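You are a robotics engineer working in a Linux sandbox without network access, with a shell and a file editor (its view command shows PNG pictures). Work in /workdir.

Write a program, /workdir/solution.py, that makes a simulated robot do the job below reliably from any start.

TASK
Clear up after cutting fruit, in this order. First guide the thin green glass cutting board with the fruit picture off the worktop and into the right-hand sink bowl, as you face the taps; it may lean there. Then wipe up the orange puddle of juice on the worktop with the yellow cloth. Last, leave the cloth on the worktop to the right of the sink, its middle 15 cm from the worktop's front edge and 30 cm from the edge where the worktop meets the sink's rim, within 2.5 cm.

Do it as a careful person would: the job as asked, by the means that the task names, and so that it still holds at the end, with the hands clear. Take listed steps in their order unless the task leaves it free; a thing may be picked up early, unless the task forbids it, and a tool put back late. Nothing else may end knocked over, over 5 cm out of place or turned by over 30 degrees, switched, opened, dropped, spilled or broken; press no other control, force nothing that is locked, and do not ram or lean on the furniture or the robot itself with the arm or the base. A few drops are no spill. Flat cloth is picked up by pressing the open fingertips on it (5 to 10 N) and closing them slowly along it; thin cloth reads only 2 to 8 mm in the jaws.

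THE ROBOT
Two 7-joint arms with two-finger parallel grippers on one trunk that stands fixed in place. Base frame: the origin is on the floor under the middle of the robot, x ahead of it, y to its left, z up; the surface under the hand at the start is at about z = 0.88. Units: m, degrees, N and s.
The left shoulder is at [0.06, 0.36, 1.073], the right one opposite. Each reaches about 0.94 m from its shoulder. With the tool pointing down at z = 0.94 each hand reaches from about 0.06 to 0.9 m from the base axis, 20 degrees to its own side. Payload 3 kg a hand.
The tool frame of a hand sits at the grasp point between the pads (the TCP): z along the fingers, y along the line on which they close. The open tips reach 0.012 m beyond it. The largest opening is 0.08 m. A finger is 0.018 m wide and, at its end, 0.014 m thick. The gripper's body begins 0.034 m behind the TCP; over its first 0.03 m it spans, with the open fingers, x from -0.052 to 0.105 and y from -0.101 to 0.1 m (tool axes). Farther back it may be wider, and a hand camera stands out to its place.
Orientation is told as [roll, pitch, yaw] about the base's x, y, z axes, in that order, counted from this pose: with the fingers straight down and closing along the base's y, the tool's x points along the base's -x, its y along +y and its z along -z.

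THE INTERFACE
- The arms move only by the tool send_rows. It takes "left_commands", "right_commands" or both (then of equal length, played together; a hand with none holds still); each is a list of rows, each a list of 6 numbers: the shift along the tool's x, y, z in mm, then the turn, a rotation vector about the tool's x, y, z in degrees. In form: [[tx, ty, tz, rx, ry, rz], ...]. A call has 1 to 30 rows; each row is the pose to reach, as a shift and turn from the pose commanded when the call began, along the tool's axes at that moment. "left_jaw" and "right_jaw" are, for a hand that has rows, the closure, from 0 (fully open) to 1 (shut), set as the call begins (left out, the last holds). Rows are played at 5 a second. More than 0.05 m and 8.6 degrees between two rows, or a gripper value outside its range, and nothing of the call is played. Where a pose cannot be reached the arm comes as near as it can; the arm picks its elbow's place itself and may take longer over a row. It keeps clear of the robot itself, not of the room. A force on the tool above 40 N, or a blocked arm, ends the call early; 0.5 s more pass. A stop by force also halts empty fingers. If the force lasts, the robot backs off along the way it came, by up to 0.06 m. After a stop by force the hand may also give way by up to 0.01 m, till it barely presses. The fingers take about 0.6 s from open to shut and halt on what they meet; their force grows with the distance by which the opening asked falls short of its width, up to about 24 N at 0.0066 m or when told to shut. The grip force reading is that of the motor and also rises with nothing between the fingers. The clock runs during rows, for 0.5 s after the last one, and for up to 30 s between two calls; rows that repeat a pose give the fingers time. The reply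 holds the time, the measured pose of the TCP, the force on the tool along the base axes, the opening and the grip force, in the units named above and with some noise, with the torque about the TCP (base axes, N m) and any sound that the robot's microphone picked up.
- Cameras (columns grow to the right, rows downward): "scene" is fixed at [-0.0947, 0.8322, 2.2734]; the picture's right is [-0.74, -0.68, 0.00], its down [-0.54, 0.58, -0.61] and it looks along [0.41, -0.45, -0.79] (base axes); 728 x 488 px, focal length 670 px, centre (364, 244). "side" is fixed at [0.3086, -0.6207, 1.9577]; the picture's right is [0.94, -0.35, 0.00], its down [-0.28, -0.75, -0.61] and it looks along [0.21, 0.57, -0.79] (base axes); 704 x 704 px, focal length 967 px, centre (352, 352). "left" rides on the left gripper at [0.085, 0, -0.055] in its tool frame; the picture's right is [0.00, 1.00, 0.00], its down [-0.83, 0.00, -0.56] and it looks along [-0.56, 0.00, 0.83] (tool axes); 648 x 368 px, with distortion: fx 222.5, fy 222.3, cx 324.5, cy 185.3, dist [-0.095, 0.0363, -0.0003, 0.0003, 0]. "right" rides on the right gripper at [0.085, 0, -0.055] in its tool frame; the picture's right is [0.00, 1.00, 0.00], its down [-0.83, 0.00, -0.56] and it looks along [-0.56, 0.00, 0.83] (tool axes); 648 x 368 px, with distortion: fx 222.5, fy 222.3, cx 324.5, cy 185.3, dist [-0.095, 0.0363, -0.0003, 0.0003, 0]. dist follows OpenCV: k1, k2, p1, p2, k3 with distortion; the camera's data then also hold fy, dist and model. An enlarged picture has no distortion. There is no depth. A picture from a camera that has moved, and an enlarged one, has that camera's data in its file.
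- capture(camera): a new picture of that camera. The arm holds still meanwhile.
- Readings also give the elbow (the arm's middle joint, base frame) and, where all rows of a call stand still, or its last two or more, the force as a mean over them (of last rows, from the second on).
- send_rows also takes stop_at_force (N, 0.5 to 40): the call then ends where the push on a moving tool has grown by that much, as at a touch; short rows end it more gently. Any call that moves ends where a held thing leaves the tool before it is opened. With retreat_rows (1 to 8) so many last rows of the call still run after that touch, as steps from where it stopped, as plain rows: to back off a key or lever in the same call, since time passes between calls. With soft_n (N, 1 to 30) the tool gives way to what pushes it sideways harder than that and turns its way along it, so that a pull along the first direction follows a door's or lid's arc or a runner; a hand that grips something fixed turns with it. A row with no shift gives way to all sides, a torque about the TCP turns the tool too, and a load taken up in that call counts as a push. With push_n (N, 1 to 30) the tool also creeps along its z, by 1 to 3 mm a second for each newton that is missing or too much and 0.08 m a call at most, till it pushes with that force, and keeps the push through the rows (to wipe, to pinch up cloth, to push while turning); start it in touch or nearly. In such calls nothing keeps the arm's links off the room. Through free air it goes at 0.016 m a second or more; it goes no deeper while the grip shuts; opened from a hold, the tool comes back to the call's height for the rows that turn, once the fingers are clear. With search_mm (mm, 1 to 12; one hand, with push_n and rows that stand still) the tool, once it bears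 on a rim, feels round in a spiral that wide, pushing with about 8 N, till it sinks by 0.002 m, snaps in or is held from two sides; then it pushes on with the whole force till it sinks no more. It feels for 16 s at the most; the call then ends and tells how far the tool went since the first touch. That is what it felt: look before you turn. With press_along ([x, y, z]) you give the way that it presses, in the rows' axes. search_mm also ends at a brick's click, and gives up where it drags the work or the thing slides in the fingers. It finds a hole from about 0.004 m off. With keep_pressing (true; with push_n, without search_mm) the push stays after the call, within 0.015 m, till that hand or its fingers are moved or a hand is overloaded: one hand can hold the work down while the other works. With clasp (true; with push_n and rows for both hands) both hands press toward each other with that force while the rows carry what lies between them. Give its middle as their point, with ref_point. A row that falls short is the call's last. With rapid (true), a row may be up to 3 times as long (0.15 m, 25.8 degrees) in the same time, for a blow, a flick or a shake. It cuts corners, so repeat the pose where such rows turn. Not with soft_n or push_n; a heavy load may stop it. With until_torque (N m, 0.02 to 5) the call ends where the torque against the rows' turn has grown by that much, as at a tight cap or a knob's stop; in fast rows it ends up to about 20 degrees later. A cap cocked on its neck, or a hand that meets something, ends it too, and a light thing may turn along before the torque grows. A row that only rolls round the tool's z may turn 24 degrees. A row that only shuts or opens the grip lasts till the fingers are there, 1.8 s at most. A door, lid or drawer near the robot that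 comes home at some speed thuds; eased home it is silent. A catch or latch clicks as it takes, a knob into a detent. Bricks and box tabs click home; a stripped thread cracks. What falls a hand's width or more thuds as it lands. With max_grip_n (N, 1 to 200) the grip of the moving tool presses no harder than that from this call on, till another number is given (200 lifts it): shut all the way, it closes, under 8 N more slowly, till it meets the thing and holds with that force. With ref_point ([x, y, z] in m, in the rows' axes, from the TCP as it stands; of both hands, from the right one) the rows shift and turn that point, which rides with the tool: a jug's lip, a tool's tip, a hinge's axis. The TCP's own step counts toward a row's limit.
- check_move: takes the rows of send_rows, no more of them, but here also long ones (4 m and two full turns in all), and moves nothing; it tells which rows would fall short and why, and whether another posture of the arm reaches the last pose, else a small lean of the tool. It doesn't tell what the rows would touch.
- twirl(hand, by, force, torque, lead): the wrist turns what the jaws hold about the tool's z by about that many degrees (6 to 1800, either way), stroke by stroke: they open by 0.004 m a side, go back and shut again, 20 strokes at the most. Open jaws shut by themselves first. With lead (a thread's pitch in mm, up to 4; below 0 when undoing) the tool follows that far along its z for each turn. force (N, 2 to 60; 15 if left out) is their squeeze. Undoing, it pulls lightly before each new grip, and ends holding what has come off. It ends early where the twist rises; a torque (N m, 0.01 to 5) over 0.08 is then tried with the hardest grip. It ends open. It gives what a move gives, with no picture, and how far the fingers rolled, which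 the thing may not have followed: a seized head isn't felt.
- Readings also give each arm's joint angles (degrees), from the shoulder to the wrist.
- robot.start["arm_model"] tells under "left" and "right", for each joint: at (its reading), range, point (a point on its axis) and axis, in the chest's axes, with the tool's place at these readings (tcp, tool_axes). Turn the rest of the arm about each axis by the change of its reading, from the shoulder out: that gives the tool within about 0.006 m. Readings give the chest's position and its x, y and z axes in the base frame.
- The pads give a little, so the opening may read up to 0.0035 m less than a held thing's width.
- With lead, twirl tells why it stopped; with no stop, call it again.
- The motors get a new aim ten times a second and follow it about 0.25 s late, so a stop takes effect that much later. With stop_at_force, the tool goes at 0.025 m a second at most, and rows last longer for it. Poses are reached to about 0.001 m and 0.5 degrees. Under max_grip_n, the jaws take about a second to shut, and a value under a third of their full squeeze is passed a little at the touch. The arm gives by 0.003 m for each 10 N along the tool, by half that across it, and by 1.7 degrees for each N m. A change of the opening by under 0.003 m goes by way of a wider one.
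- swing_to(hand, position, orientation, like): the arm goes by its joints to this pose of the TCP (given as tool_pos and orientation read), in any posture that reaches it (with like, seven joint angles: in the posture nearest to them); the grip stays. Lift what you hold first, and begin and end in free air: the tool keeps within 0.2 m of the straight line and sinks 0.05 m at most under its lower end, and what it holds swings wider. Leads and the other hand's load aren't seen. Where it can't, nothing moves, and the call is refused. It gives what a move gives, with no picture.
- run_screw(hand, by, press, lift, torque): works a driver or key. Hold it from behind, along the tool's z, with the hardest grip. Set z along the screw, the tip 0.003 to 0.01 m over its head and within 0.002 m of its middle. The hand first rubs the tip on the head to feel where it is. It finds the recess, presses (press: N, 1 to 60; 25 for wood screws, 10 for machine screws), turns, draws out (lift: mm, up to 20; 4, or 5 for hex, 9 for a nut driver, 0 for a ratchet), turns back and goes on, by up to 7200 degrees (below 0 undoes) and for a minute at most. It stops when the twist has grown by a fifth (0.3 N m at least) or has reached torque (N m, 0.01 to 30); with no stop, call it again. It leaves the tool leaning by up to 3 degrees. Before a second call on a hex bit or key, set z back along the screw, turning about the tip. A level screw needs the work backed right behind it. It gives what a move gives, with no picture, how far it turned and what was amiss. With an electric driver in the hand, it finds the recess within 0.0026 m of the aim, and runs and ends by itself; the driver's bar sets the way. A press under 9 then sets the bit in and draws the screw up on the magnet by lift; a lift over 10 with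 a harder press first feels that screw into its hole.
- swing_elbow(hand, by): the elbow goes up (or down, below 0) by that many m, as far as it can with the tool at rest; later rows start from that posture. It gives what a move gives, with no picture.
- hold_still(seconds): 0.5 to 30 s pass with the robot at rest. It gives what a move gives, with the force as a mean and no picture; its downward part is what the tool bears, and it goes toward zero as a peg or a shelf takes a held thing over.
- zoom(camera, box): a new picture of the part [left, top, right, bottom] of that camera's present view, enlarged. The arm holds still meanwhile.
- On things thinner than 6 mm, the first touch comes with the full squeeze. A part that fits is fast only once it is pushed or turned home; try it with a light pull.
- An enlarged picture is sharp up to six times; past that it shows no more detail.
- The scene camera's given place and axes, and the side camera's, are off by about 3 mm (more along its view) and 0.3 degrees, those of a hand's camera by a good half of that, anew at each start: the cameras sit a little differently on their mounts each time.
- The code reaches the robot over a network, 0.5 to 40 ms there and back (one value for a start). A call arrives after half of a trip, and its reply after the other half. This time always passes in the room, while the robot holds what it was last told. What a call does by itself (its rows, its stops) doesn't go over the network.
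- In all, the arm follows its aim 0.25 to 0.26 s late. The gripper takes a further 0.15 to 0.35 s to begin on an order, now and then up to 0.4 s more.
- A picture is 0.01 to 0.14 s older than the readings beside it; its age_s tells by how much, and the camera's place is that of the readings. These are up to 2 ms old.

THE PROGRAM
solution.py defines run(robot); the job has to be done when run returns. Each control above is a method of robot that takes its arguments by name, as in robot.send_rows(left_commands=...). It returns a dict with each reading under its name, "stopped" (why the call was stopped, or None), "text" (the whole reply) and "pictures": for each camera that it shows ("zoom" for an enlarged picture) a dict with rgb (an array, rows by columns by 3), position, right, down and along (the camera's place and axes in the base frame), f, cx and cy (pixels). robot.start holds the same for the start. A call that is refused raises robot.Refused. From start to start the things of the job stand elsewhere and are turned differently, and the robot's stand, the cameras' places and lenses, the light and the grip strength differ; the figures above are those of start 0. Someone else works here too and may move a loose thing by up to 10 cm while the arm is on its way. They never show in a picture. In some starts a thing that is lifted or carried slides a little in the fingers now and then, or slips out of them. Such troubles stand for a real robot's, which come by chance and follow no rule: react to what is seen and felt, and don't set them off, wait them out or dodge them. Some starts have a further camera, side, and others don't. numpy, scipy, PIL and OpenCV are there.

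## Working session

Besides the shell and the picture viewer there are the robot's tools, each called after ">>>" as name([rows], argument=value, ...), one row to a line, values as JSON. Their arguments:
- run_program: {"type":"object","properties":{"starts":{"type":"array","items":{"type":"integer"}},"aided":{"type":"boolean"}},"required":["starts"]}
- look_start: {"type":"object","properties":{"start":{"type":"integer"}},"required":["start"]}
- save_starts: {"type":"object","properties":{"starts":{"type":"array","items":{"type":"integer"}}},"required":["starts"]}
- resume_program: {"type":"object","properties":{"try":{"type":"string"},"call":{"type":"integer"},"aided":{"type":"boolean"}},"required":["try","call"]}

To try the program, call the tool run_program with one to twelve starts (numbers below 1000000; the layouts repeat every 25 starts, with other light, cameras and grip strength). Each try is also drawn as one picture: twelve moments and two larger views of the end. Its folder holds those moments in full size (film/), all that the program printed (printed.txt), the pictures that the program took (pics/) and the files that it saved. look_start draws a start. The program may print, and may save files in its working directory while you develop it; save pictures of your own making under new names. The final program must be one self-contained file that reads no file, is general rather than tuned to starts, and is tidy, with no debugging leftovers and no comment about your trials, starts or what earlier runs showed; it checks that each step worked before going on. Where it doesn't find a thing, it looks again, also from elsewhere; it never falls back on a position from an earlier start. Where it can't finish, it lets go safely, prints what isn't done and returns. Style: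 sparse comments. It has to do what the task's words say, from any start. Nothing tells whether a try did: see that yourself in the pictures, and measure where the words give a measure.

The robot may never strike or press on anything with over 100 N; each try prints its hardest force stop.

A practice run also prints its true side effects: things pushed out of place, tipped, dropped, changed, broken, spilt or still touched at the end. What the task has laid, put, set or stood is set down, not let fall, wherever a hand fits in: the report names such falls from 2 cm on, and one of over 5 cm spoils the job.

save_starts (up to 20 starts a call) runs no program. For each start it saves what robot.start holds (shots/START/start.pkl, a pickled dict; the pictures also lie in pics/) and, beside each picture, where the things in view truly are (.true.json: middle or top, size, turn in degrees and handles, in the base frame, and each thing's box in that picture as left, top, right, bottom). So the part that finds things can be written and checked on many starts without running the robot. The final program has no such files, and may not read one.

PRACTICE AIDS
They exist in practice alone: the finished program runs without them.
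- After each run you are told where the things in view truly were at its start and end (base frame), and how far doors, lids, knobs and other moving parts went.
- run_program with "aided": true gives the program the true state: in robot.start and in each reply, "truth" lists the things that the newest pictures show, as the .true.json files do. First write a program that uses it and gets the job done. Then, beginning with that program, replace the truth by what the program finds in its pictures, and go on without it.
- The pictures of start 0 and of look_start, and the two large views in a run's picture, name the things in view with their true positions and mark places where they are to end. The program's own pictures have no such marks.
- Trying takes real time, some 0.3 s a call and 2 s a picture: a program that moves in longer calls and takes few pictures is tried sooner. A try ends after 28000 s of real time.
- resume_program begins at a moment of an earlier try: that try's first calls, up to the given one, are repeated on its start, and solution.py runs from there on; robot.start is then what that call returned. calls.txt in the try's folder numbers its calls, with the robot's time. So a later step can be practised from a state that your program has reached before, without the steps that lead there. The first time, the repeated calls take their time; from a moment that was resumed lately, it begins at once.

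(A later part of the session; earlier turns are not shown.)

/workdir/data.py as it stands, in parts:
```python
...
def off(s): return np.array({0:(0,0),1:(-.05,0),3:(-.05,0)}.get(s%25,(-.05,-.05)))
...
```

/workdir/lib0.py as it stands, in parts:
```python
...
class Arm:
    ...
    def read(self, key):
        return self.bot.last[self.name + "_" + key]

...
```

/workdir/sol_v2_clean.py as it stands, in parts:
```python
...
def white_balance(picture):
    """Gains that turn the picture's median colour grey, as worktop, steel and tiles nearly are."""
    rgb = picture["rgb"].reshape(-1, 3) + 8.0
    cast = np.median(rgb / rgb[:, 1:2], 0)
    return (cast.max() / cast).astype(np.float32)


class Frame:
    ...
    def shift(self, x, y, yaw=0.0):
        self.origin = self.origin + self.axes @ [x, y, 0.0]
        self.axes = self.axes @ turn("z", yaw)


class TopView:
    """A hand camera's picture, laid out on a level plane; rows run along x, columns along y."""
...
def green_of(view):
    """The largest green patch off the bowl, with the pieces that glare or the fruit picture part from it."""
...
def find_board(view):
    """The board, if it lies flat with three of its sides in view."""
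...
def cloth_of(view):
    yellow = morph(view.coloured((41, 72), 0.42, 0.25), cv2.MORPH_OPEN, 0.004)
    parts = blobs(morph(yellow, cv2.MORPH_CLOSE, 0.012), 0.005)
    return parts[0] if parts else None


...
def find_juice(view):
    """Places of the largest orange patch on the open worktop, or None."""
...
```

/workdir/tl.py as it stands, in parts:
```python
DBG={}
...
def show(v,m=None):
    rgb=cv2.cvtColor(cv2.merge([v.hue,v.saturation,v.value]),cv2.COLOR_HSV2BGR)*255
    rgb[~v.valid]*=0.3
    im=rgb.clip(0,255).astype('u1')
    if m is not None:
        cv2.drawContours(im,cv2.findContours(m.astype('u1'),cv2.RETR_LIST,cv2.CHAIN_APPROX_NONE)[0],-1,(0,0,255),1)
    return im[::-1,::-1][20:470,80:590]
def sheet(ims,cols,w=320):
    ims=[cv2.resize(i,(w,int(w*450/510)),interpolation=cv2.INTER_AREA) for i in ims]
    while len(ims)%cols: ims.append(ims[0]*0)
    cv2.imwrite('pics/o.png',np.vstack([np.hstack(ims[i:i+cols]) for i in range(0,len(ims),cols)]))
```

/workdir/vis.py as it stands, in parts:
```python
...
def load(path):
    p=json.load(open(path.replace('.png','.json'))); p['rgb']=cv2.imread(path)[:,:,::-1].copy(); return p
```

>>> run_program(starts=[100,101,102,103])

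```text
start 100: the program ran to its end; ended at 191 s after 115 calls; force stops 0; side effects: none; picture: runs/023_start100/film.png
truly, at the start (base frame, m): glass cutting board middle [0.615, -0.141, 0.882], turned -90.0 degrees; right sink bowl top [0.782, 0.396, 0.727], turned -90.0 degrees; dish cloth middle [0.563, 0.371, 0.882]; sink side worktop top [0.65, -0.12, 0.88], turned -90.0 degrees; teacup middle [0.825, -0.25, 0.939], turned -20.0 degrees; teacup middle [0.825, -0.355, 0.939], turned 25.0 degrees; tea bag middle [0.658, -0.435, 0.891]; saucer middle [0.658, -0.435, 0.89], turned -90.0 degrees; dish rack middle [0.908, -0.38, 0.946], turned -90.0 degrees; drip tray middle [0.908, -0.38, 0.886], turned -90.0 degrees; steel wool pad middle [0.987, -0.103, 0.893]; tap spout middle [0.918, 0.523, 1.149], turned to 0.0 degrees (shut 0.0, open -100.0); teaspoon middle [0.655, -0.545, 0.887], turned -18.0 degrees; tap lever middle [0.926, 0.489, 0.995], turned to -0.0 degrees (shut 0.0, open 25.0)
truly, at the end (base frame, m): glass cutting board middle [0.778, 0.388, 0.809], turned -3.0 degrees; right sink bowl top [0.782, 0.396, 0.727], turned -90.0 degrees; dish cloth middle [0.626, -0.125, 0.881]; sink side worktop top [0.65, -0.12, 0.88], turned -90.0 degrees; teacup middle [0.825, -0.25, 0.939], turned -20.0 degrees; teacup middle [0.825, -0.355, 0.939], turned 25.0 degrees; tap spout middle [0.918, 0.523, 1.149], turned to 0.0 degrees (shut 0.0, open -100.0); tap lever middle [0.926, 0.489, 0.995], turned to -0.0 degrees (shut 0.0, open 25.0); tea bag middle [0.658, -0.435, 0.891]; saucer middle [0.658, -0.435, 0.89], turned -90.0 degrees; tap heat dial middle [0.944, 0.523, 0.976], turned to 0.0 degrees (shut -40.0, open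 40.0); dish rack middle [0.908, -0.38, 0.946], turned -90.0 degrees; steel wool pad middle [0.987, -0.103, 0.893]
truly, parts that move: tap spout turns from 0 (shut) to -100 (open) degrees: 0 at the start, 0 to 0 on the way, 0 at the end; tap lever turns from 0 (shut) to 25 (open) degrees: -0 at the start, -0 to -0 on the way, -0 at the end; right burner knob turns from 0 (shut) to 180 (open) degrees: 0 at the start, 0 to 0 on the way, 0 at the end; back burner knob turns from 0 (shut) to 180 (open) degrees: 0 at the start, 0 to 0 on the way, 0 at the end; filter tap handle turns from 0 (shut) to 90 (open) degrees: 0 at the start, 0 to 0 on the way, 0 at the end; pan cupboard door turns from 0 (shut) to 95 (open) degrees: 0 at the start, 0 to 0 on the way, 0 at the end; sink cupboard door turns from 0 (shut) to 100 (open) degrees: 0 at the start, 0 to 0 on the way, 0 at the end; tap heat dial turns from -40 (shut) to 40 (open) degrees: 0 at the start, 0 to 0 on the way, 0 at the end
Done: the board is in the bowl, the juice is wiped up and the cloth lies at its place.

start 101: the program ran to its end; ended at 189 s after 114 calls; force stops 0; side effects: none; picture: runs/023_start101/film.png
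truly, at the start (base frame, m): glass cutting board middle [0.565, -0.141, 0.882], turned -90.0 degrees; right sink bowl top [0.732, 0.396, 0.727], turned -90.0 degrees; dish cloth middle [0.513, 0.371, 0.882]; sink side worktop top [0.6, -0.12, 0.88], turned -90.0 degrees; teacup middle [0.775, -0.25, 0.939], turned -20.0 degrees; teacup middle [0.775, -0.355, 0.939], turned 25.0 degrees; dish rack middle [0.858, -0.38, 0.946], turned -90.0 degrees; tea bag middle [0.608, -0.435, 0.891]; saucer middle [0.608, -0.435, 0.89], turned -90.0 degrees; steel wool pad middle [0.937, -0.103, 0.893]; drip tray middle [0.858, -0.38, 0.886], turned -90.0 degrees; right burner knob middle [0.333, 0.698, 0.9], turned to 0.0 degrees (shut 0.0, open 180.0)
truly, at the end (base frame, m): glass cutting board middle [0.728, 0.388, 0.809], turned -3.0 degrees; right sink bowl top [0.732, 0.396, 0.727], turned -90.0 degrees; dish cloth middle [0.579, -0.128, 0.881]; sink side worktop top [0.6, -0.12, 0.88], turned -90.0 degrees; teacup middle [0.775, -0.25, 0.939], turned -20.0 degrees; tap spout middle [0.868, 0.523, 1.149], turned to 0.0 degrees (shut 0.0, open -100.0); teacup middle [0.775, -0.355, 0.939], turned 25.0 degrees; tap lever middle [0.876, 0.489, 0.995], turned to -0.0 degrees (shut 0.0, open 25.0); tea bag middle [0.608, -0.435, 0.891]; saucer middle [0.608, -0.435, 0.89], turned -90.0 degrees; tap heat dial middle [0.894, 0.523, 0.976], turned to 0.0 degrees (shut -40.0, open 40.0); dish rack middle [0.858, -0.38, 0.946], turned -90.0 degrees; steel wool pad middle [0.937, -0.103, 0.893]; green bottle lid middle [0.745, 0.747, 0.996], turned -90.0 degrees
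truly, parts that move: right burner knob turns from 0 (shut) to 180 (open) degrees: 0 at the start, 0 to 0 on the way, 0 at the end; back burner knob turns from 0 (shut) to 180 (open) degrees: 0 at the start, 0 to 0 on the way, 0 at the end; tap spout turns from 0 (shut) to -100 (open) degrees: 0 at the start, 0 to 0 on the way, 0 at the end; filter tap handle turns from 0 (shut) to 90 (open) degrees: 0 at the start, 0 to 0 on the way, 0 at the end; tap lever turns from 0 (shut) to 25 (open) degrees: -0 at the start, -0 to -0 on the way, -0 at the end; tap heat dial turns from -40 (shut) to 40 (open) degrees: 0 at the start, 0 to 0 on the way, 0 at the end; pan cupboard door turns from 0 (shut) to 95 (open) degrees: 0 at the start, 0 to 0 on the way, 0 at the end; oven temperature dial turns from 0 (shut) to 260 (open) degrees: -0 at the start, -0 to -0 on the way, -0 at the end
Done: the board is in the bowl, the juice is wiped up and the cloth lies at its place.

start 102: the program ran to its end; ended at 189 s after 115 calls; force stops 0; side effects: none; picture: runs/023_start102/film.png
truly, at the start (base frame, m): glass cutting board middle [0.565, -0.191, 0.882], turned -90.0 degrees; right sink bowl top [0.732, 0.346, 0.727], turned -90.0 degrees; dish cloth middle [0.513, 0.321, 0.882]; sink side worktop top [0.6, -0.17, 0.88], turned -90.0 degrees; teacup middle [0.775, -0.3, 0.939], turned -20.0 degrees; teacup middle [0.775, -0.405, 0.939], turned 25.0 degrees; tap spout middle [0.868, 0.473, 1.149], turned to 0.0 degrees (shut 0.0, open -100.0); tea bag middle [0.608, -0.485, 0.891]; saucer middle [0.608, -0.485, 0.89], turned -90.0 degrees
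truly, at the end (base frame, m): glass cutting board middle [0.725, 0.338, 0.807], turned -3.0 degrees; right sink bowl top [0.732, 0.346, 0.727], turned -90.0 degrees; dish cloth middle [0.572, -0.175, 0.881]; sink side worktop top [0.6, -0.17, 0.88], turned -90.0 degrees; teacup middle [0.775, -0.3, 0.939], turned -20.0 degrees; tap spout middle [0.868, 0.473, 1.149], turned to 0.0 degrees (shut 0.0, open -100.0); teacup middle [0.775, -0.405, 0.939], turned 25.0 degrees; tap lever middle [0.876, 0.439, 0.995], turned to -0.0 degrees (shut 0.0, open 25.0); tea bag middle [0.608, -0.485, 0.891]; saucer middle [0.608, -0.485, 0.89], turned -90.0 degrees; tap heat dial middle [0.894, 0.473, 0.976], turned to 0.0 degrees (shut -40.0, open 40.0); dish rack middle [0.858, -0.43, 0.946], turned -90.0 degrees; green bottle lid middle [0.745, 0.697, 0.996], turned -90.0 degrees; steel wool pad middle [0.937, -0.153, 0.893]
truly, parts that move: tap spout turns from 0 (shut) to -100 (open) degrees: 0 at the start, 0 to 0 on the way, 0 at the end; filter tap handle turns from 0 (shut) to 90 (open) degrees: 0 at the start, 0 to 0 on the way, 0 at the end; tap lever turns from 0 (shut) to 25 (open) degrees: -0 at the start, -0 to -0 on the way, -0 at the end; tap heat dial turns from -40 (shut) to 40 (open) degrees: 0 at the start, 0 to 0 on the way, 0 at the end; right burner knob turns from 0 (shut) to 180 (open) degrees: 0 at the start, 0 to 0 on the way, 0 at the end; pan cupboard door turns from 0 (shut) to 95 (open) degrees: 0 at the start, 0 to 0 on the way, 0 at the end; sink cupboard door turns from 0 (shut) to 100 (open) degrees: 0 at the start, 0 to 0 on the way, 0 at the end; oven temperature dial turns from 0 (shut) to 260 (open) degrees: -0 at the start, -0 to -0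 on the way, -0 at the end
Done: the board is in the bowl, the juice is wiped up and the cloth lies at its place.

start 103: the program ran to its end; ended at 185 s after 113 calls; force stops 0; side effects: none; picture: runs/023_start103/film.png
truly, at the start (base frame, m): glass cutting board middle [0.565, -0.141, 0.882], turned -90.0 degrees; right sink bowl top [0.732, 0.396, 0.727], turned -90.0 degrees; dish cloth middle [0.513, 0.371, 0.882]; sink side worktop top [0.6, -0.12, 0.88], turned -90.0 degrees; teacup middle [0.775, -0.25, 0.939], turned -20.0 degrees; teacup middle [0.775, -0.355, 0.939], turned 25.0 degrees; tea bag middle [0.608, -0.435, 0.891]; saucer middle [0.608, -0.435, 0.89], turned -90.0 degrees; dish rack middle [0.858, -0.38, 0.946], turned -90.0 degrees; steel wool pad middle [0.937, -0.103, 0.893]; drip tray middle [0.858, -0.38, 0.886], turned -90.0 degrees; tap spout middle [0.868, 0.523, 1.149], turned to 0.0 degrees (shut 0.0, open -100.0)
truly, at the end (base frame, m): glass cutting board middle [0.725, 0.389, 0.807], turned -3.0 degrees; right sink bowl top [0.732, 0.396, 0.727], turned -90.0 degrees; dish cloth middle [0.579, -0.122, 0.882]; sink side worktop top [0.6, -0.12, 0.88], turned -90.0 degrees; teacup middle [0.775, -0.25, 0.939], turned -20.0 degrees; tap spout middle [0.868, 0.523, 1.149], turned to 0.0 degrees (shut 0.0, open -100.0); teacup middle [0.775, -0.355, 0.939], turned 25.0 degrees; tap lever middle [0.876, 0.489, 0.995], turned to -0.0 degrees (shut 0.0, open 25.0); tea bag middle [0.608, -0.435, 0.891]; saucer middle [0.608, -0.435, 0.89], turned -90.0 degrees; tap heat dial middle [0.894, 0.523, 0.976], turned to 0.0 degrees (shut -40.0, open 40.0); dish rack middle [0.858, -0.38, 0.946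], turned -90.0 degrees; right burner knob middle [0.333, 0.698, 0.9], turned to 0.0 degrees (shut 0.0, open 180.0); steel wool pad middle [0.937, -0.103, 0.893]
truly, parts that move: tap spout turns from 0 (shut) to -100 (open) degrees: 0 at the start, 0 to 0 on the way, 0 at the end; filter tap handle turns from 0 (shut) to 90 (open) degrees: 0 at the start, 0 to 0 on the way, 0 at the end; tap lever turns from 0 (shut) to 25 (open) degrees: -0 at the start, -0 to -0 on the way, -0 at the end; tap heat dial turns from -40 (shut) to 40 (open) degrees: 0 at the start, 0 to 0 on the way, 0 at the end; right burner knob turns from 0 (shut) to 180 (open) degrees: 0 at the start, 0 to 0 on the way, 0 at the end; pan cupboard door turns from 0 (shut) to 95 (open) degrees: 0 at the start, 0 to 0 on the way, 0 at the end; back burner knob turns from 0 (shut) to 180 (open) degrees: 0 at the start, 0 to 0 on the way, 0 at the end; sink cupboard door turns from 0 (shut) to 100 (open) degrees: 0 at the start, 0 to 0 on the way, 0 at the end
Done: the board is in the bowl, the juice is wiped up and the cloth lies at its place.
```

View /workdir/runs/023_start102/film.png

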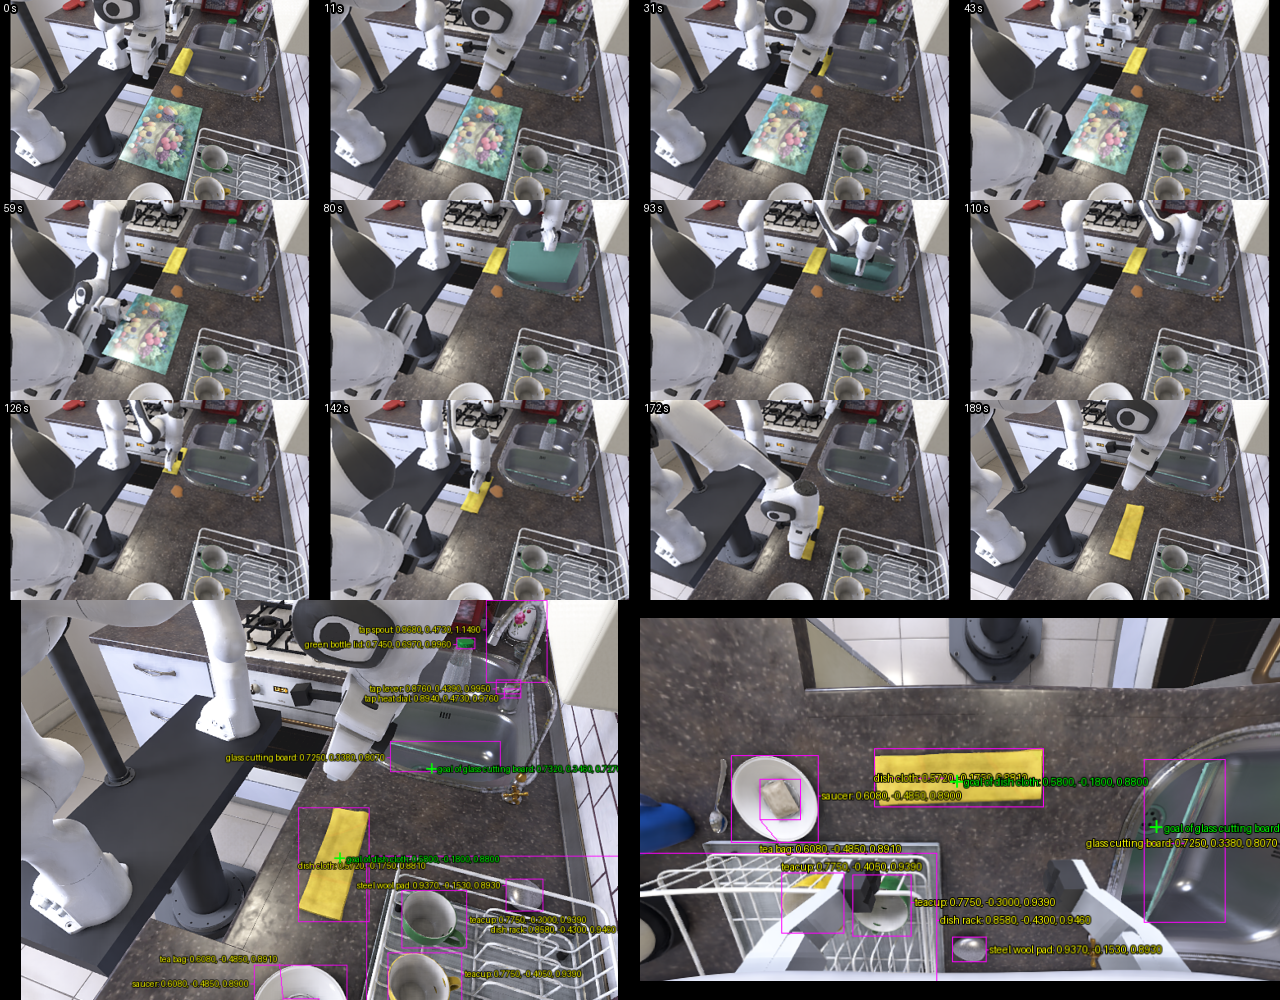

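```bash
cd /workdir; cmp solution.py sol_v2_clean.py && echo same; ls runs | tail -5; ls runs/023_start102 runs/023_start102/pics runs/023_start102/film; cat mont.py data.py
```

```text
same
022_start3
023_start100
023_start101
023_start102
023_start103
runs/023_start102:
calls.txt
film
film.png
pics
printed.txt
solution.py

runs/023_start102/film:
00_0s.png
01_11s.png
02_31s.png
03_43s.png
04_59s.png
05_80s.png
06_93s.png
07_110s.png
08_126s.png
09_142s.png
10_172s.png
11_189s.png

runs/023_start102/pics:
000_left.json
000_left.png
000_right.json
000_right.png
000_scene.json
000_scene.png
000_side.json
000_side.png
002_left.json
002_left.png
006_left.json
006_left.png
007_left.json
007_left.png
009_left.json
009_left.png
010_left.json
010_left.png
014_right.json
014_right.png
021_left.json
021_left.png
026_right.json
026_right.png
028_left.json
028_left.png
034_left.json
034_left.png
039_left.json
039_left.png
044_right.json
044_right.png
051_right.json
051_right.png
089_left.json
089_left.png
092_left.json
092_left.png
094_left.json
094_left.png
100_left.json
100_left.png
105_left.json
105_left.png
111_left.json
111_left.png
119_left.json
119_left.png
126_right.json
126_right.png
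131_right.json
131_right.png
134_left.json
134_left.png
138_right.json
138_right.png
140_right.json
140_right.png
import cv2,numpy as np,sys
fs=sys.argv[3:]; cols=int(sys.argv[1]); W=int(sys.argv[2])
ims=[cv2.imread(f) for f in fs]; ims=[cv2.resize(i,(W,int(W*i.shape[0]/i.shape[1])),interpolation=cv2.INTER_AREA) for i in ims]
for i,f in zip(ims,fs): cv2.putText(i,f.split('/')[-1][:-4]+' '+(f.split('/')[1] if '/' in f else ''),(3,14),0,.45,(0,0,255),1)
rows=[]
for k in range(0,len(ims),cols):
    r=ims[k:k+cols]; H=max(i.shape[0] for i in r); c=np.zeros((H,W*cols,3),np.uint8)
    for j,i in enumerate(r): c[:i.shape[0],j*W:(j+1)*W]=i
    rows.append(c)
cv2.imwrite('/workdir/pics/o.png',np.vstack(rows))
import glob, numpy as np
from vis import load
STARTS=[0,1,3,5,7,9,13,15,16,18,19,22]
def off(s): return np.array({0:(0,0),1:(-.05,0),3:(-.05,0)}.get(s%25,(-.05,-.05)))
def pics(s,cam,run='014'): return sorted(glob.glob(f'runs/{run}_start{s}/pics/*_{cam}.png'))
```

```bash
cd /workdir; for r in 019_start43 019_start44 019_start47; do grep -h "stand_board_up\|carry_board\|set_foot_down\|grip_board" runs/$r/trace.txt | cut -c1-220; echo; done; grep -h -A14 "STAGED before" runs/022_start2/trace.txt | cut -c1-260
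```

```text
31 38 r go<park<grip_board [0.03, -0.6192, 1.14] [24.8, 9.8, 0.0] [0.6, -0.0, 0.5] [-0.01, 0.03, -0.01] 0.0802 0.1 
32 42 l go<grip_board<put_board_in_sink [-0.0192, -0.0179, 1.1018] [0.0, -0.2, -90.1] [0.9, 1.1, -0.4] [0.0, 0.03, -0.02] 0.0799 0.1 
33 47 l go<grip_board<put_board_in_sink [-0.0949, -0.3089, 0.9982] [89.9, 0.2, -90.1] [1.4, 0.5, -1.2] [0.02, -0.02, -0.01] 0.048 0.1 
34 pic right grip_board<put_board_in_sink
35 53 l feel<grip_board<put_board_in_sink [-0.0984, -0.3107, 0.8837] [89.9, 0.2, -90.1] [0.8, -0.0, 0.4] [0.03, 0.02, -0.04] 0.048 0.1 
36 54 l go<grip_board<put_board_in_sink [-0.0802, -0.3101, 0.8812] [89.9, 0.2, -90.1] [-0.4, 0.4, -0.4] [-0.02, 0.02, -0.04] 0.048 0.1 
37 57 l feel<grip_board<put_board_in_sink [-0.0289, -0.3089, 0.8823] [90.1, -0.1, -89.7] [-0.3, 0.5, -0.1] [0.01, 0.02, -0.04] 0.048 0.1 
38 59 l stay<grip_board<put_board_in_sink [-0.0289, -0.3088, 0.8821] [90.0, 0.0, -89.7] [-1.3, 0.0, 0.1] [0.02, -0.02, 0.05] 0.0042 28.7 
39 pic right grip_board<put_board_in_sink
40 65 l stand_board_up<take_board_over<put_board_in_sink [0.1373, -0.3097, 1.0999] [15.6, -0.3, -89.8] [0.4, -0.4, -8.6] [0.03, 0.26, 0.02] 0.0042 28.8 
41 67 l go<stand_board_up<take_board_over [0.1418, -0.2893, 1.127] [-0.1, 0.2, -90.4] [0.6, 0.6, -8.8] [0.04, 0.01, 0.0] 0.0042 29.0 
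42 70 l go<carry_board<take_board_over [0.1697, -0.1496, 1.1252] [-0.6, 0.5, -70.1] [-0.0, -0.1, -8.7] [0.02, 0.01, 0.0] 0.0042 28.7 
43 75 l go<carry_board<take_board_over [0.189, 0.0806, 1.1254] [-0.1, -0.3, 0.1] [0.3, -0.6, -9.5] [0.03, 0.06, 0.04] 0.0042 29.0 
44 76 l go<carry_board<take_board_over [0.1994, 0.1368, 1.1264] [-0.1, 0.1, 14.9] [-0.4, 0.8, -9.1] [-0.03, 0.0, 0.0] 0.0042 29.1 
45 78 l go<carry_board<take_board_over [0.2993, 0.165, 1.1261] [-0.1, 0.0, 14.8] [-0.5, -0.3, -8.1] [-0.02, 0.01, 0.01] 0.0042 28.9 
46 80 l go<carry_board<take_board_over [0.3006, 0.1698, 1.0303] [-0.1, 0.0, 15.4] [0.6, -0.0, -8.0] [-0.02, 0.0, -0.02] 0.0042 28.9 
47 82 l go<carry_board<take_board_over [0.3027, 0.1748, 0.9998] [-0.1, 0.1, 0.1] [-0.3, 0.2, -7.6] [0.01, 0.05, 0.01] 0.0042 29.1 
48 85 l go<set_foot_down<take_board_over [0.3026, 0.1748, 0.964] [20.1, 0.0, -0.5] [0.4, 0.4, -8.7] [-0.3, 0.03, -0.01] 0.0042 28.7 
49 87 l feel<set_foot_down<take_board_over [0.3021, 0.176, 0.9456] [20.2, -0.1, -0.4] [0.9, 0.1, -8.9] [-0.31, 0.05, -0.01] 0.0042 28.6 STOP
50 89 l set_foot_down<take_board_over<put_board_in_sink [0.3028, 0.1689, 0.9241] [32.2, 0.4, 0.5] [-3.4, 0.0, -6.7] [-0.27, 0.22, 0.33] 0.0042 29.4 
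51 90 l feel<set_foot_down<take_board_over [0.3027, 0.1851, 0.9239] [32.3, 0.1, 0.4] [-2.0, -0.2, -7.1] [-0.23, 0.09, 0.21] 0.0042 28.3 STOP
52 92 l feel<set_foot_down<take_board_over [0.303, 0.1869, 0.9249] [32.0, 0.1, 0.3] [-1.7, 0.6, -7.0] [-0.31, 0.14, 0.14] 0.0042 28.9 STOP

34 41 r go<park<grip_board [0.0302, -0.618, 1.1409] [24.8, 9.9, 0.1] [-0.3, 0.6, -0.5] [-0.01, 0.01, 0.0] 0.08 0.1 
35 45 l go<grip_board<put_board_in_sink [-0.0193, -0.0177, 1.0973] [0.1, 0.1, -89.7] [0.9, 0.3, 0.1] [-0.02, 0.01, 0.0] 0.0801 0.1 
36 48 l go<grip_board<put_board_in_sink [-0.1005, -0.3185, 0.9994] [90.0, -0.1, -90.0] [-0.2, -0.7, 0.5] [0.0, 0.02, 0.05] 0.0479 0.1 
37 pic right grip_board<put_board_in_sink
38 54 l feel<grip_board<put_board_in_sink [-0.0969, -0.313, 0.8839] [89.9, 0.0, -90.0] [1.3, 0.3, -0.9] [0.04, 0.04, -0.01] 0.0479 0.0 
39 55 l go<grip_board<put_board_in_sink [-0.0845, -0.3159, 0.8805] [89.9, 0.0, -90.0] [-0.5, -0.8, 0.3] [0.0, 0.01, -0.01] 0.0479 0.0 
40 58 l feel<grip_board<put_board_in_sink [-0.0311, -0.315, 0.8833] [89.9, 0.0, -90.0] [0.4, 0.6, 0.7] [-0.01, -0.03, -0.01] 0.0479 0.0 
41 61 l stay<grip_board<put_board_in_sink [-0.0307, -0.3148, 0.8836] [89.7, 0.0, -90.1] [-0.3, -0.8, 0.7] [0.13, 0.06, 0.05] 0.004 21.0 
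42 pic right grip_board<put_board_in_sink
43 66 l stand_board_up<take_board_over<put_board_in_sink [0.1339, -0.3145, 1.1014] [15.5, -0.2, -89.9] [0.1, -1.0, -9.1] [-0.02, 0.21, 0.01] 0.004 20.8 
44 69 l go<stand_board_up<take_board_over [0.1413, -0.2952, 1.1268] [-0.1, 0.2, -90.2] [-1.7, -0.5, -7.9] [0.01, 0.05, 0.01] 0.004 21.2 
45 71 l go<carry_board<take_board_over [0.1679, -0.1494, 1.1255] [-0.2, 0.2, -69.9] [0.4, -0.0, -8.3] [-0.03, 0.01, 0.01] 0.004 21.4 
46 77 l go<carry_board<take_board_over [0.1913, 0.0819, 1.1257] [-0.2, -0.2, -0.3] [0.5, 0.1, -9.0] [0.02, 0.0, 0.01] 0.004 20.9 
47 79 l go<carry_board<take_board_over [0.1989, 0.1343, 1.1259] [0.0, 0.0, 15.2] [-0.3, -0.4, -8.6] [-0.01, 0.02, 0.0] 0.004 20.9 
48 81 l go<carry_board<take_board_over [0.2977, 0.1653, 1.1248] [-0.1, -0.1, 15.2] [-0.5, 0.4, -9.4] [0.03, -0.07, -0.01] 0.004 20.6 
49 83 l go<carry_board<take_board_over [0.3011, 0.1712, 1.0306] [0.3, 0.3, 14.6] [0.3, 0.6, -8.4] [0.0, -0.03, 0.01] 0.004 21.3 
50 84 l go<carry_board<take_board_over [0.3013, 0.1752, 0.9999] [-0.1, -0.1, 0.3] [-1.3, -0.5, -8.3] [0.01, -0.01, -0.02] 0.004 20.5 
51 87 l go<set_foot_down<take_board_over [0.3019, 0.1749, 0.9656] [19.9, -0.1, -0.3] [-1.1, 0.6, -8.5] [-0.28, 0.01, 0.0] 0.004 21.1 
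52 90 l feel<set_foot_down<take_board_over [0.3021, 0.1747, 0.9421] [20.0, -0.3, -0.5] [2.3, -0.9, -7.1] [-0.19, -0.13, -0.12] 0.004 21.4 STOP
53 91 l set_foot_down<take_board_over<put_board_in_sink [0.3029, 0.1679, 0.9215] [32.1, 0.0, -0.3] [1.9, -0.0, -5.1] [-0.21, -0.12, -0.27] 0.004 21.1 
54 93 l feel<set_foot_down<take_board_over [0.3027, 0.1873, 0.9216] [32.1, -0.1, -0.2] [3.5, -0.8, -5.0] [-0.19, -0.09, -0.18] 0.004 21.0 
55 94 l feel<set_foot_down<take_board_over [0.302, 0.1961, 0.9222] [32.3, 0.2, -0.2] [-0.2, -1.3, -4.7] [-0.17, 0.18, 0.1] 0.004 21.0 STOP
56 96 l feel<set_foot_down<take_board_over [0.3028, 0.1975, 0.9232] [32.0, 0.2, 0.3] [-0.8, 0.0, -5.0] [-0.24, -0.1, -0.09] 0.004 20.9 STOP

34 40 r go<park<grip_board [0.0299, -0.6186, 1.142] [24.9, 9.9, -0.2] [-0.6, 0.7, 0.2] [-0.03, 0.01, 0.0] 0.0801 0.0 
35 44 l go<grip_board<put_board_in_sink [-0.0202, -0.0209, 1.0982] [0.0, 0.1, -90.1] [0.3, -0.6, -0.9] [-0.02, 0.01, 0.0] 0.08 0.0 
36 48 l go<grip_board<put_board_in_sink [-0.0954, -0.3088, 1.0012] [90.0, -0.2, -90.1] [-0.6, -0.2, 0.1] [-0.01, 0.0, -0.07] 0.0482 0.1 
37 pic right grip_board<put_board_in_sink
38 54 l feel<grip_board<put_board_in_sink [-0.0958, -0.3089, 0.8811] [90.0, 0.0, -90.2] [0.7, 0.9, -0.1] [-0.02, 0.02, 0.01] 0.0482 0.0 
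39 54 l go<grip_board<put_board_in_sink [-0.0807, -0.3092, 0.8822] [89.9, -0.0, -89.7] [0.5, -0.2, -1.0] [0.02, -0.02, 0.0] 0.0482 0.1 
40 57 l feel<grip_board<put_board_in_sink [-0.0278, -0.3092, 0.8823] [89.9, -0.0, -89.7] [0.1, 0.3, -0.2] [-0.03, 0.03, 0.0] 0.0482 0.1 
41 59 l stay<grip_board<put_board_in_sink [-0.028, -0.3092, 0.882] [90.0, 0.0, -89.7] [-0.9, -0.6, -0.3] [-0.02, -0.04, 0.07] 0.0044 25.7 
42 pic right grip_board<put_board_in_sink
43 65 l stand_board_up<take_board_over<put_board_in_sink [0.1386, -0.3108, 1.0989] [15.5, -0.2, -90.2] [0.7, -0.1, -9.1] [0.02, 0.23, 0.04] 0.0044 25.9 
44 67 l go<stand_board_up<take_board_over [0.1434, -0.2911, 1.127] [-0.1, 0.2, -90.1] [0.3, -0.2, -8.5] [-0.01, -0.02, -0.02] 0.0044 26.0 
45 70 l go<carry_board<take_board_over [0.1685, -0.1482, 1.1268] [-0.3, 0.1, -69.8] [0.6, 1.4, -8.9] [0.05, 0.04, 0.0] 0.0044 26.7 
46 75 l go<carry_board<take_board_over [0.1904, 0.079, 1.1263] [0.3, 0.1, -0.0] [-0.2, 0.3, -8.8] [0.04, -0.04, 0.03] 0.0044 26.5 
47 77 l go<carry_board<take_board_over [0.1998, 0.1372, 1.1257] [-0.2, 0.1, 15.1] [-0.5, -0.1, -9.0] [0.04, -0.02, 0.0] 0.0044 25.8 
48 79 l go<carry_board<take_board_over [0.2991, 0.1653, 1.1246] [0.0, -0.2, 15.1] [-0.7, 0.7, -8.6] [0.0, 0.03, -0.05] 0.0044 26.2 
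49 81 l go<carry_board<take_board_over [0.3027, 0.1695, 1.0307] [0.1, 0.2, 15.2] [0.4, 0.3, -8.4] [-0.01, -0.03, 0.01] 0.0044 26.1 
50 82 l go<carry_board<take_board_over [0.3009, 0.1754, 0.9999] [-0.0, 0.1, 0.1] [-0.6, -0.2, -8.1] [-0.01, -0.04, -0.01] 0.0044 25.4 
51 85 l go<set_foot_down<take_board_over [0.301, 0.1748, 0.9652] [19.6, -0.3, -0.5] [0.2, -0.1, -9.0] [-0.29, 0.01, 0.01] 0.0044 26.1 
52 88 l feel<set_foot_down<take_board_over [0.301, 0.1746, 0.9425] [20.0, -0.4, -0.4] [-0.0, 0.9, -8.3] [-0.28, 0.03, 0.03] 0.0044 26.4 STOP
53 90 l set_foot_down<take_board_over<put_board_in_sink [0.3016, 0.1687, 0.9224] [31.8, 0.0, -0.3] [2.3, -0.1, -6.0] [-0.22, -0.03, -0.27] 0.0044 26.6 
54 91 l feel<set_foot_down<take_board_over [0.3008, 0.1883, 0.9232] [31.9, 0.0, -0.2] [1.6, -0.4, -7.2] [-0.26, -0.03, -0.13] 0.0044 26.0 
55 92 l feel<set_foot_down<take_board_over [0.3006, 0.2043, 0.9232] [31.9, -0.1, -0.2] [3.2, -0.2, -6.0] [-0.26, -0.15, -0.26] 0.0044 26.2 
56 93 l feel<set_foot_down<take_board_over [0.3009, 0.2054, 0.9233] [31.9, 0.0, -0.2] [4.0, 0.1, -4.7] [-0.19, 0.01, -0.25] 0.0044 26.2 

=== STAGED before carry_board
42 69 l go<_slip1<h [0.1704, -0.2205, 1.1246] [-0.3, 0.1, -80.1] [-0.6, -0.8, -9.0] [0.07, -0.03, -0.02] 0.0041 29.2 
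43 70 l stay<_slip1<h [0.1703, -0.2201, 1.1256] [-0.3, 0.0, -80.1] [-0.5, 0.1, 0.9] [0.03, -0.02, 0.0] 0.0083 0.1 
44 71 l go<_slip1<h [0.1664, -0.2202, 1.166] [-0.3, 0.0, -80.1] [-0.6, -0.1, 0.1] [0.0, 0.01, 0.0] 0.0083 0.0 
45 72 l stay<_slip1<h [0.1663, -0.2202, 1.1658] [-0.3, 0.0, -80.1] [-1.0, -0.7, 0.0] [-0.01, -0.02, 0.02] 0.0 23.0 
=== END STAGED
46 75 l stay<let_go<leave_board [0.1663, -0.2201, 1.1658] [-0.3, 0.0, -80.1] [0.3, -0.3, 0.1] [0.01, -0.02, -0.01] 0.0795 0.0 
47 75 l go<leave_board<put_board_in_sink [0.1606, -0.22, 1.1653] [-0.3, 0.0, -80.1] [0.4, -0.4, -0.5] [-0.04, 0.01, -0.01] 0.0795 0.1 
48 79 l go<park<leave_board [0.0897, 0.2193, 1.1602] [-0.1, 18.2, 0.2] [0.5, -0.3, 0.1] [0.03, 0.01, -0.03] 0.0795 0.1 
49 80 l go<hover<look_at [0.1496, 0.18, 1.1589] [0.0, 17.9, -0.3] [-0.4, 0.9, 1.0] [0.03, -0.07, 0.04] 0.0795 0.1 
50 pic left look_at<board_in_bowl<put_board_in_sink
     green_in_bowl False {'inbowl': np.float64(0.0)}
51 82 l go<hover<look_at [0.0895, 0.26, 1.16] [-0.1, 17.9, -0.2] [-0.7, -0.3, 0.4] [-0.01, 0.01, -0.01] 0.0795 0.1 
52 pic left look_at<board_in_bowl<put_board_in_sink
     green_in_bowl False {'inbowl': np.float64(0.0)}
```

```bash
cd /workdir; ls shots | tr '\n' ' '; ls shots/52 shots/52/pics; cat > t14.py <<'E'
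exec(open('tl.py').read())
import pickle
for s in range(52,72):
    st=pickle.load(open(f'shots/{s}/start.pkl','rb'))
    fr=Frame(); fr.shift(*(off(s)+[.48,.17]))
    out=[str(s)]
    for cam in ('left','right'):
        p=st['pictures'][cam]; b=white_balance(p)
        v=TopView(p,b,fr,.884)
        bd=find_board(v); g=green_of(v); c=cloth_of(v); j=find_juice(v)
        out.append('%s wb %s board %s green %s cloth %s juice %s'%(cam[0],np.round(b,2), None if bd is None else np.round(bd.middle,3), None if g is None else round(g.sum()*v.STEP**2,3), None if c is None else round(c.sum()*v.STEP**2,4), None if j is None else (len(j),np.round(j.mean(0),3).tolist())))
    print(' | '.join(out))
E
python3 t14.py
```

```text
0 1 10 11 12 13 14 15 16 17 18 19 2 20 21 22 23 24 3 4 5 52 53 54 55 56 57 58 59 6 60 61 62 63 64 65 66 67 68 69 7 70 71 8 9 shots/52:
pics
start.pkl

shots/52/pics:
000_left.json
000_left.png
000_left.true.json
000_right.json
000_right.png
000_right.true.json
000_scene.json
000_scene.png
000_scene.true.json
000_side.json
000_side.png
000_side.true.json
52 | l wb [1.   1.11 1.14] board None green 0.023 cloth 0.0207 juice (1786, [0.119, -0.05]) | r wb [1.   1.05 1.05] board [ 0.134 -0.309] green 0.041 cloth None juice (1858, [0.12, -0.064])
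53 | l wb [1.   1.05 1.04] board None green 0.034 cloth 0.0213 juice (1967, [0.119, -0.059]) | r wb [1.   1.04 1.04] board [ 0.133 -0.312] green 0.043 cloth None juice (1847, [0.119, -0.068])
54 | l wb [1.02 1.04 1.  ] board None green 0.008 cloth 0.0216 juice (1866, [0.121, -0.057]) | r wb [1.04 1.03 1.  ] board None green 0.048 cloth 0.0085 juice (1885, [0.117, -0.065])
55 | l wb [1.02 1.05 1.  ] board None green 0.032 cloth 0.0211 juice (1932, [0.122, -0.06]) | r wb [1.03 1.04 1.  ] board [ 0.136 -0.309] green 0.04 cloth None juice (1895, [0.121, -0.061])
56 | l wb [1.02 1.03 1.  ] board None green 0.014 cloth 0.0211 juice (1774, [0.118, -0.054]) | r wb [1.07 1.04 1.  ] board [ 0.133 -0.311] green 0.037 cloth None juice (1815, [0.119, -0.064])
57 | l wb [1.04 1.04 1.  ] board None green 0.022 cloth 0.014 juice (1870, [0.124, -0.057]) | r wb [1.   1.01 1.01] board [ 0.137 -0.312] green 0.039 cloth None juice (1831, [0.121, -0.068])
58 | l wb [1.02 1.03 1.  ] board None green 0.014 cloth 0.0213 juice (1823, [0.122, -0.058]) | r wb [1.03 1.05 1.  ] board [ 0.138 -0.316] green 0.053 cloth None juice (1819, [0.122, -0.069])
59 | l wb [1.03 1.04 1.  ] board None green 0.03 cloth 0.0209 juice (1872, [0.123, -0.057]) | r wb [1.   1.06 1.09] board [ 0.138 -0.311] green 0.045 cloth None juice (1878, [0.122, -0.066])
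60 | l wb [1.   1.06 1.07] board None green 0.013 cloth 0.0208 juice (1778, [0.121, -0.056]) | r wb [1.   1.06 1.08] board [ 0.135 -0.312] green 0.042 cloth None juice (1882, [0.119, -0.064])
61 | l wb [1.11 1.08 1.  ] board None green 0.013 cloth 0.0217 juice (1847, [0.121, -0.058]) | r wb [1.03 1.05 1.  ] board [ 0.134 -0.31 ] green 0.039 cloth None juice (1841, [0.12, -0.062])
62 | l wb [1.   1.05 1.03] board None green 0.011 cloth 0.0204 juice (1717, [0.117, -0.05]) | r wb [1.   1.01 1.  ] board None green 0.035 cloth None juice (1272, [0.129, -0.065])
63 | l wb [1.04 1.05 1.  ] board None green 0.03 cloth 0.0209 juice (1872, [0.12, -0.056]) | r wb [1.05 1.03 1.  ] board [ 0.134 -0.309] green 0.049 cloth None juice (1865, [0.117, -0.063])
64 | l wb [1.05 1.04 1.  ] board None green 0.023 cloth 0.0216 juice (1888, [0.12, -0.062]) | r wb [1.   1.01 1.01] board [ 0.139 -0.315] green 0.047 cloth None juice (1864, [0.122, -0.068])
65 | l wb [1.05 1.04 1.  ] board None green 0.028 cloth 0.021 juice (1840, [0.115, -0.058]) | r wb [1.06 1.02 1.  ] board [ 0.135 -0.31 ] green 0.047 cloth None juice (1878, [0.12, -0.063])
66 | l wb [1.   1.04 1.01] board None green 0.007 cloth 0.0212 juice (1784, [0.119, -0.056]) | r wb [1.01 1.04 1.  ] board [ 0.136 -0.315] green 0.036 cloth None juice (1797, [0.124, -0.067])
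67 | l wb [1.03 1.03 1.  ] board None green 0.026 cloth 0.0216 juice (1900, [0.12, -0.058]) | r wb [1.19 1.08 1.  ] board [ 0.139 -0.311] green 0.053 cloth 0.0085 juice (1863, [0.124, -0.064])
68 | l wb [1.   1.02 1.  ] board None green None cloth 0.021 juice (1510, [0.122, -0.049]) | r wb [1.02 1.03 1.  ] board [ 0.135 -0.311] green 0.038 cloth None juice (1814, [0.121, -0.067])
69 | l wb [1.1  1.08 1.  ] board None green 0.025 cloth 0.0217 juice (1876, [0.12, -0.059]) | r wb [1.03 1.03 1.  ] board [ 0.134 -0.313] green 0.04 cloth None juice (1856, [0.119, -0.065])
70 | l wb [1.   1.03 1.02] board None green 0.029 cloth 0.0209 juice (1819, [0.118, -0.057]) | r wb [1.14 1.08 1.  ] board [ 0.136 -0.313] green 0.033 cloth None juice (1337, [0.128, -0.075])
71 | l wb [1.05 1.05 1.  ] board None green 0.031 cloth 0.0213 juice (1908, [0.12, -0.057]) | r wb [1.   1.02 1.  ] board [ 0.21  -0.312] green 0.035 cloth None juice (1866, [0.122, -0.066])
```

```bash
cd /workdir; cat > t15.py <<'E'
exec(open('tl.py').read())
import pickle
ims=[]
for s in (54,62,67,71):
    st=pickle.load(open(f'shots/{s}/start.pkl','rb'))
    fr=Frame(); fr.shift(*(off(s)+[.48,.17]))
    p=st['pictures']['right']; v=TopView(p,white_balance(p),fr,.884)
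    bd=find_board(v); print(s,bd,DBG, np.round(fr.axes.T@(np.array(p['position'])-fr.origin),3))
    ims+= [show(v,green_of(v)), show(v,cloth_of(v))]
sheet(ims[0::2]+ims[1::2],4,380)
E
python3 t15.py
```

```text
54 None {'board': (array([0.96, 1.02, 0.06, 1.02]), np.float64(0.959))} [ 0.057 -0.261  1.218]
62 None {'board': (array([0.09, 0.15, 0.64, 0.61]), np.float64(1.003))} [ 0.145 -0.271  1.169]
67 Thing(middle=array([ 0.138733  , -0.31057103]), yaw=np.float64(-0.08469846983525671), length=np.float64(0.3467751659755231), width=np.float64(0.2503935295869107), points=None) {'board': (array([1.01, 1.01, 1.01, 1.02]), np.float64(0.994))} [ 0.024 -0.296  1.216]
71 Thing(middle=array([ 0.20956189, -0.31189971]), yaw=np.float64(0.25263790645227807), length=np.float64(0.345337451516384), width=np.float64(0.2493554091178475), points=None) {'board': (array([0.35, 0.08, 0.72, 0.72]), np.float64(0.99))} [ 0.125 -0.348  1.226]
```

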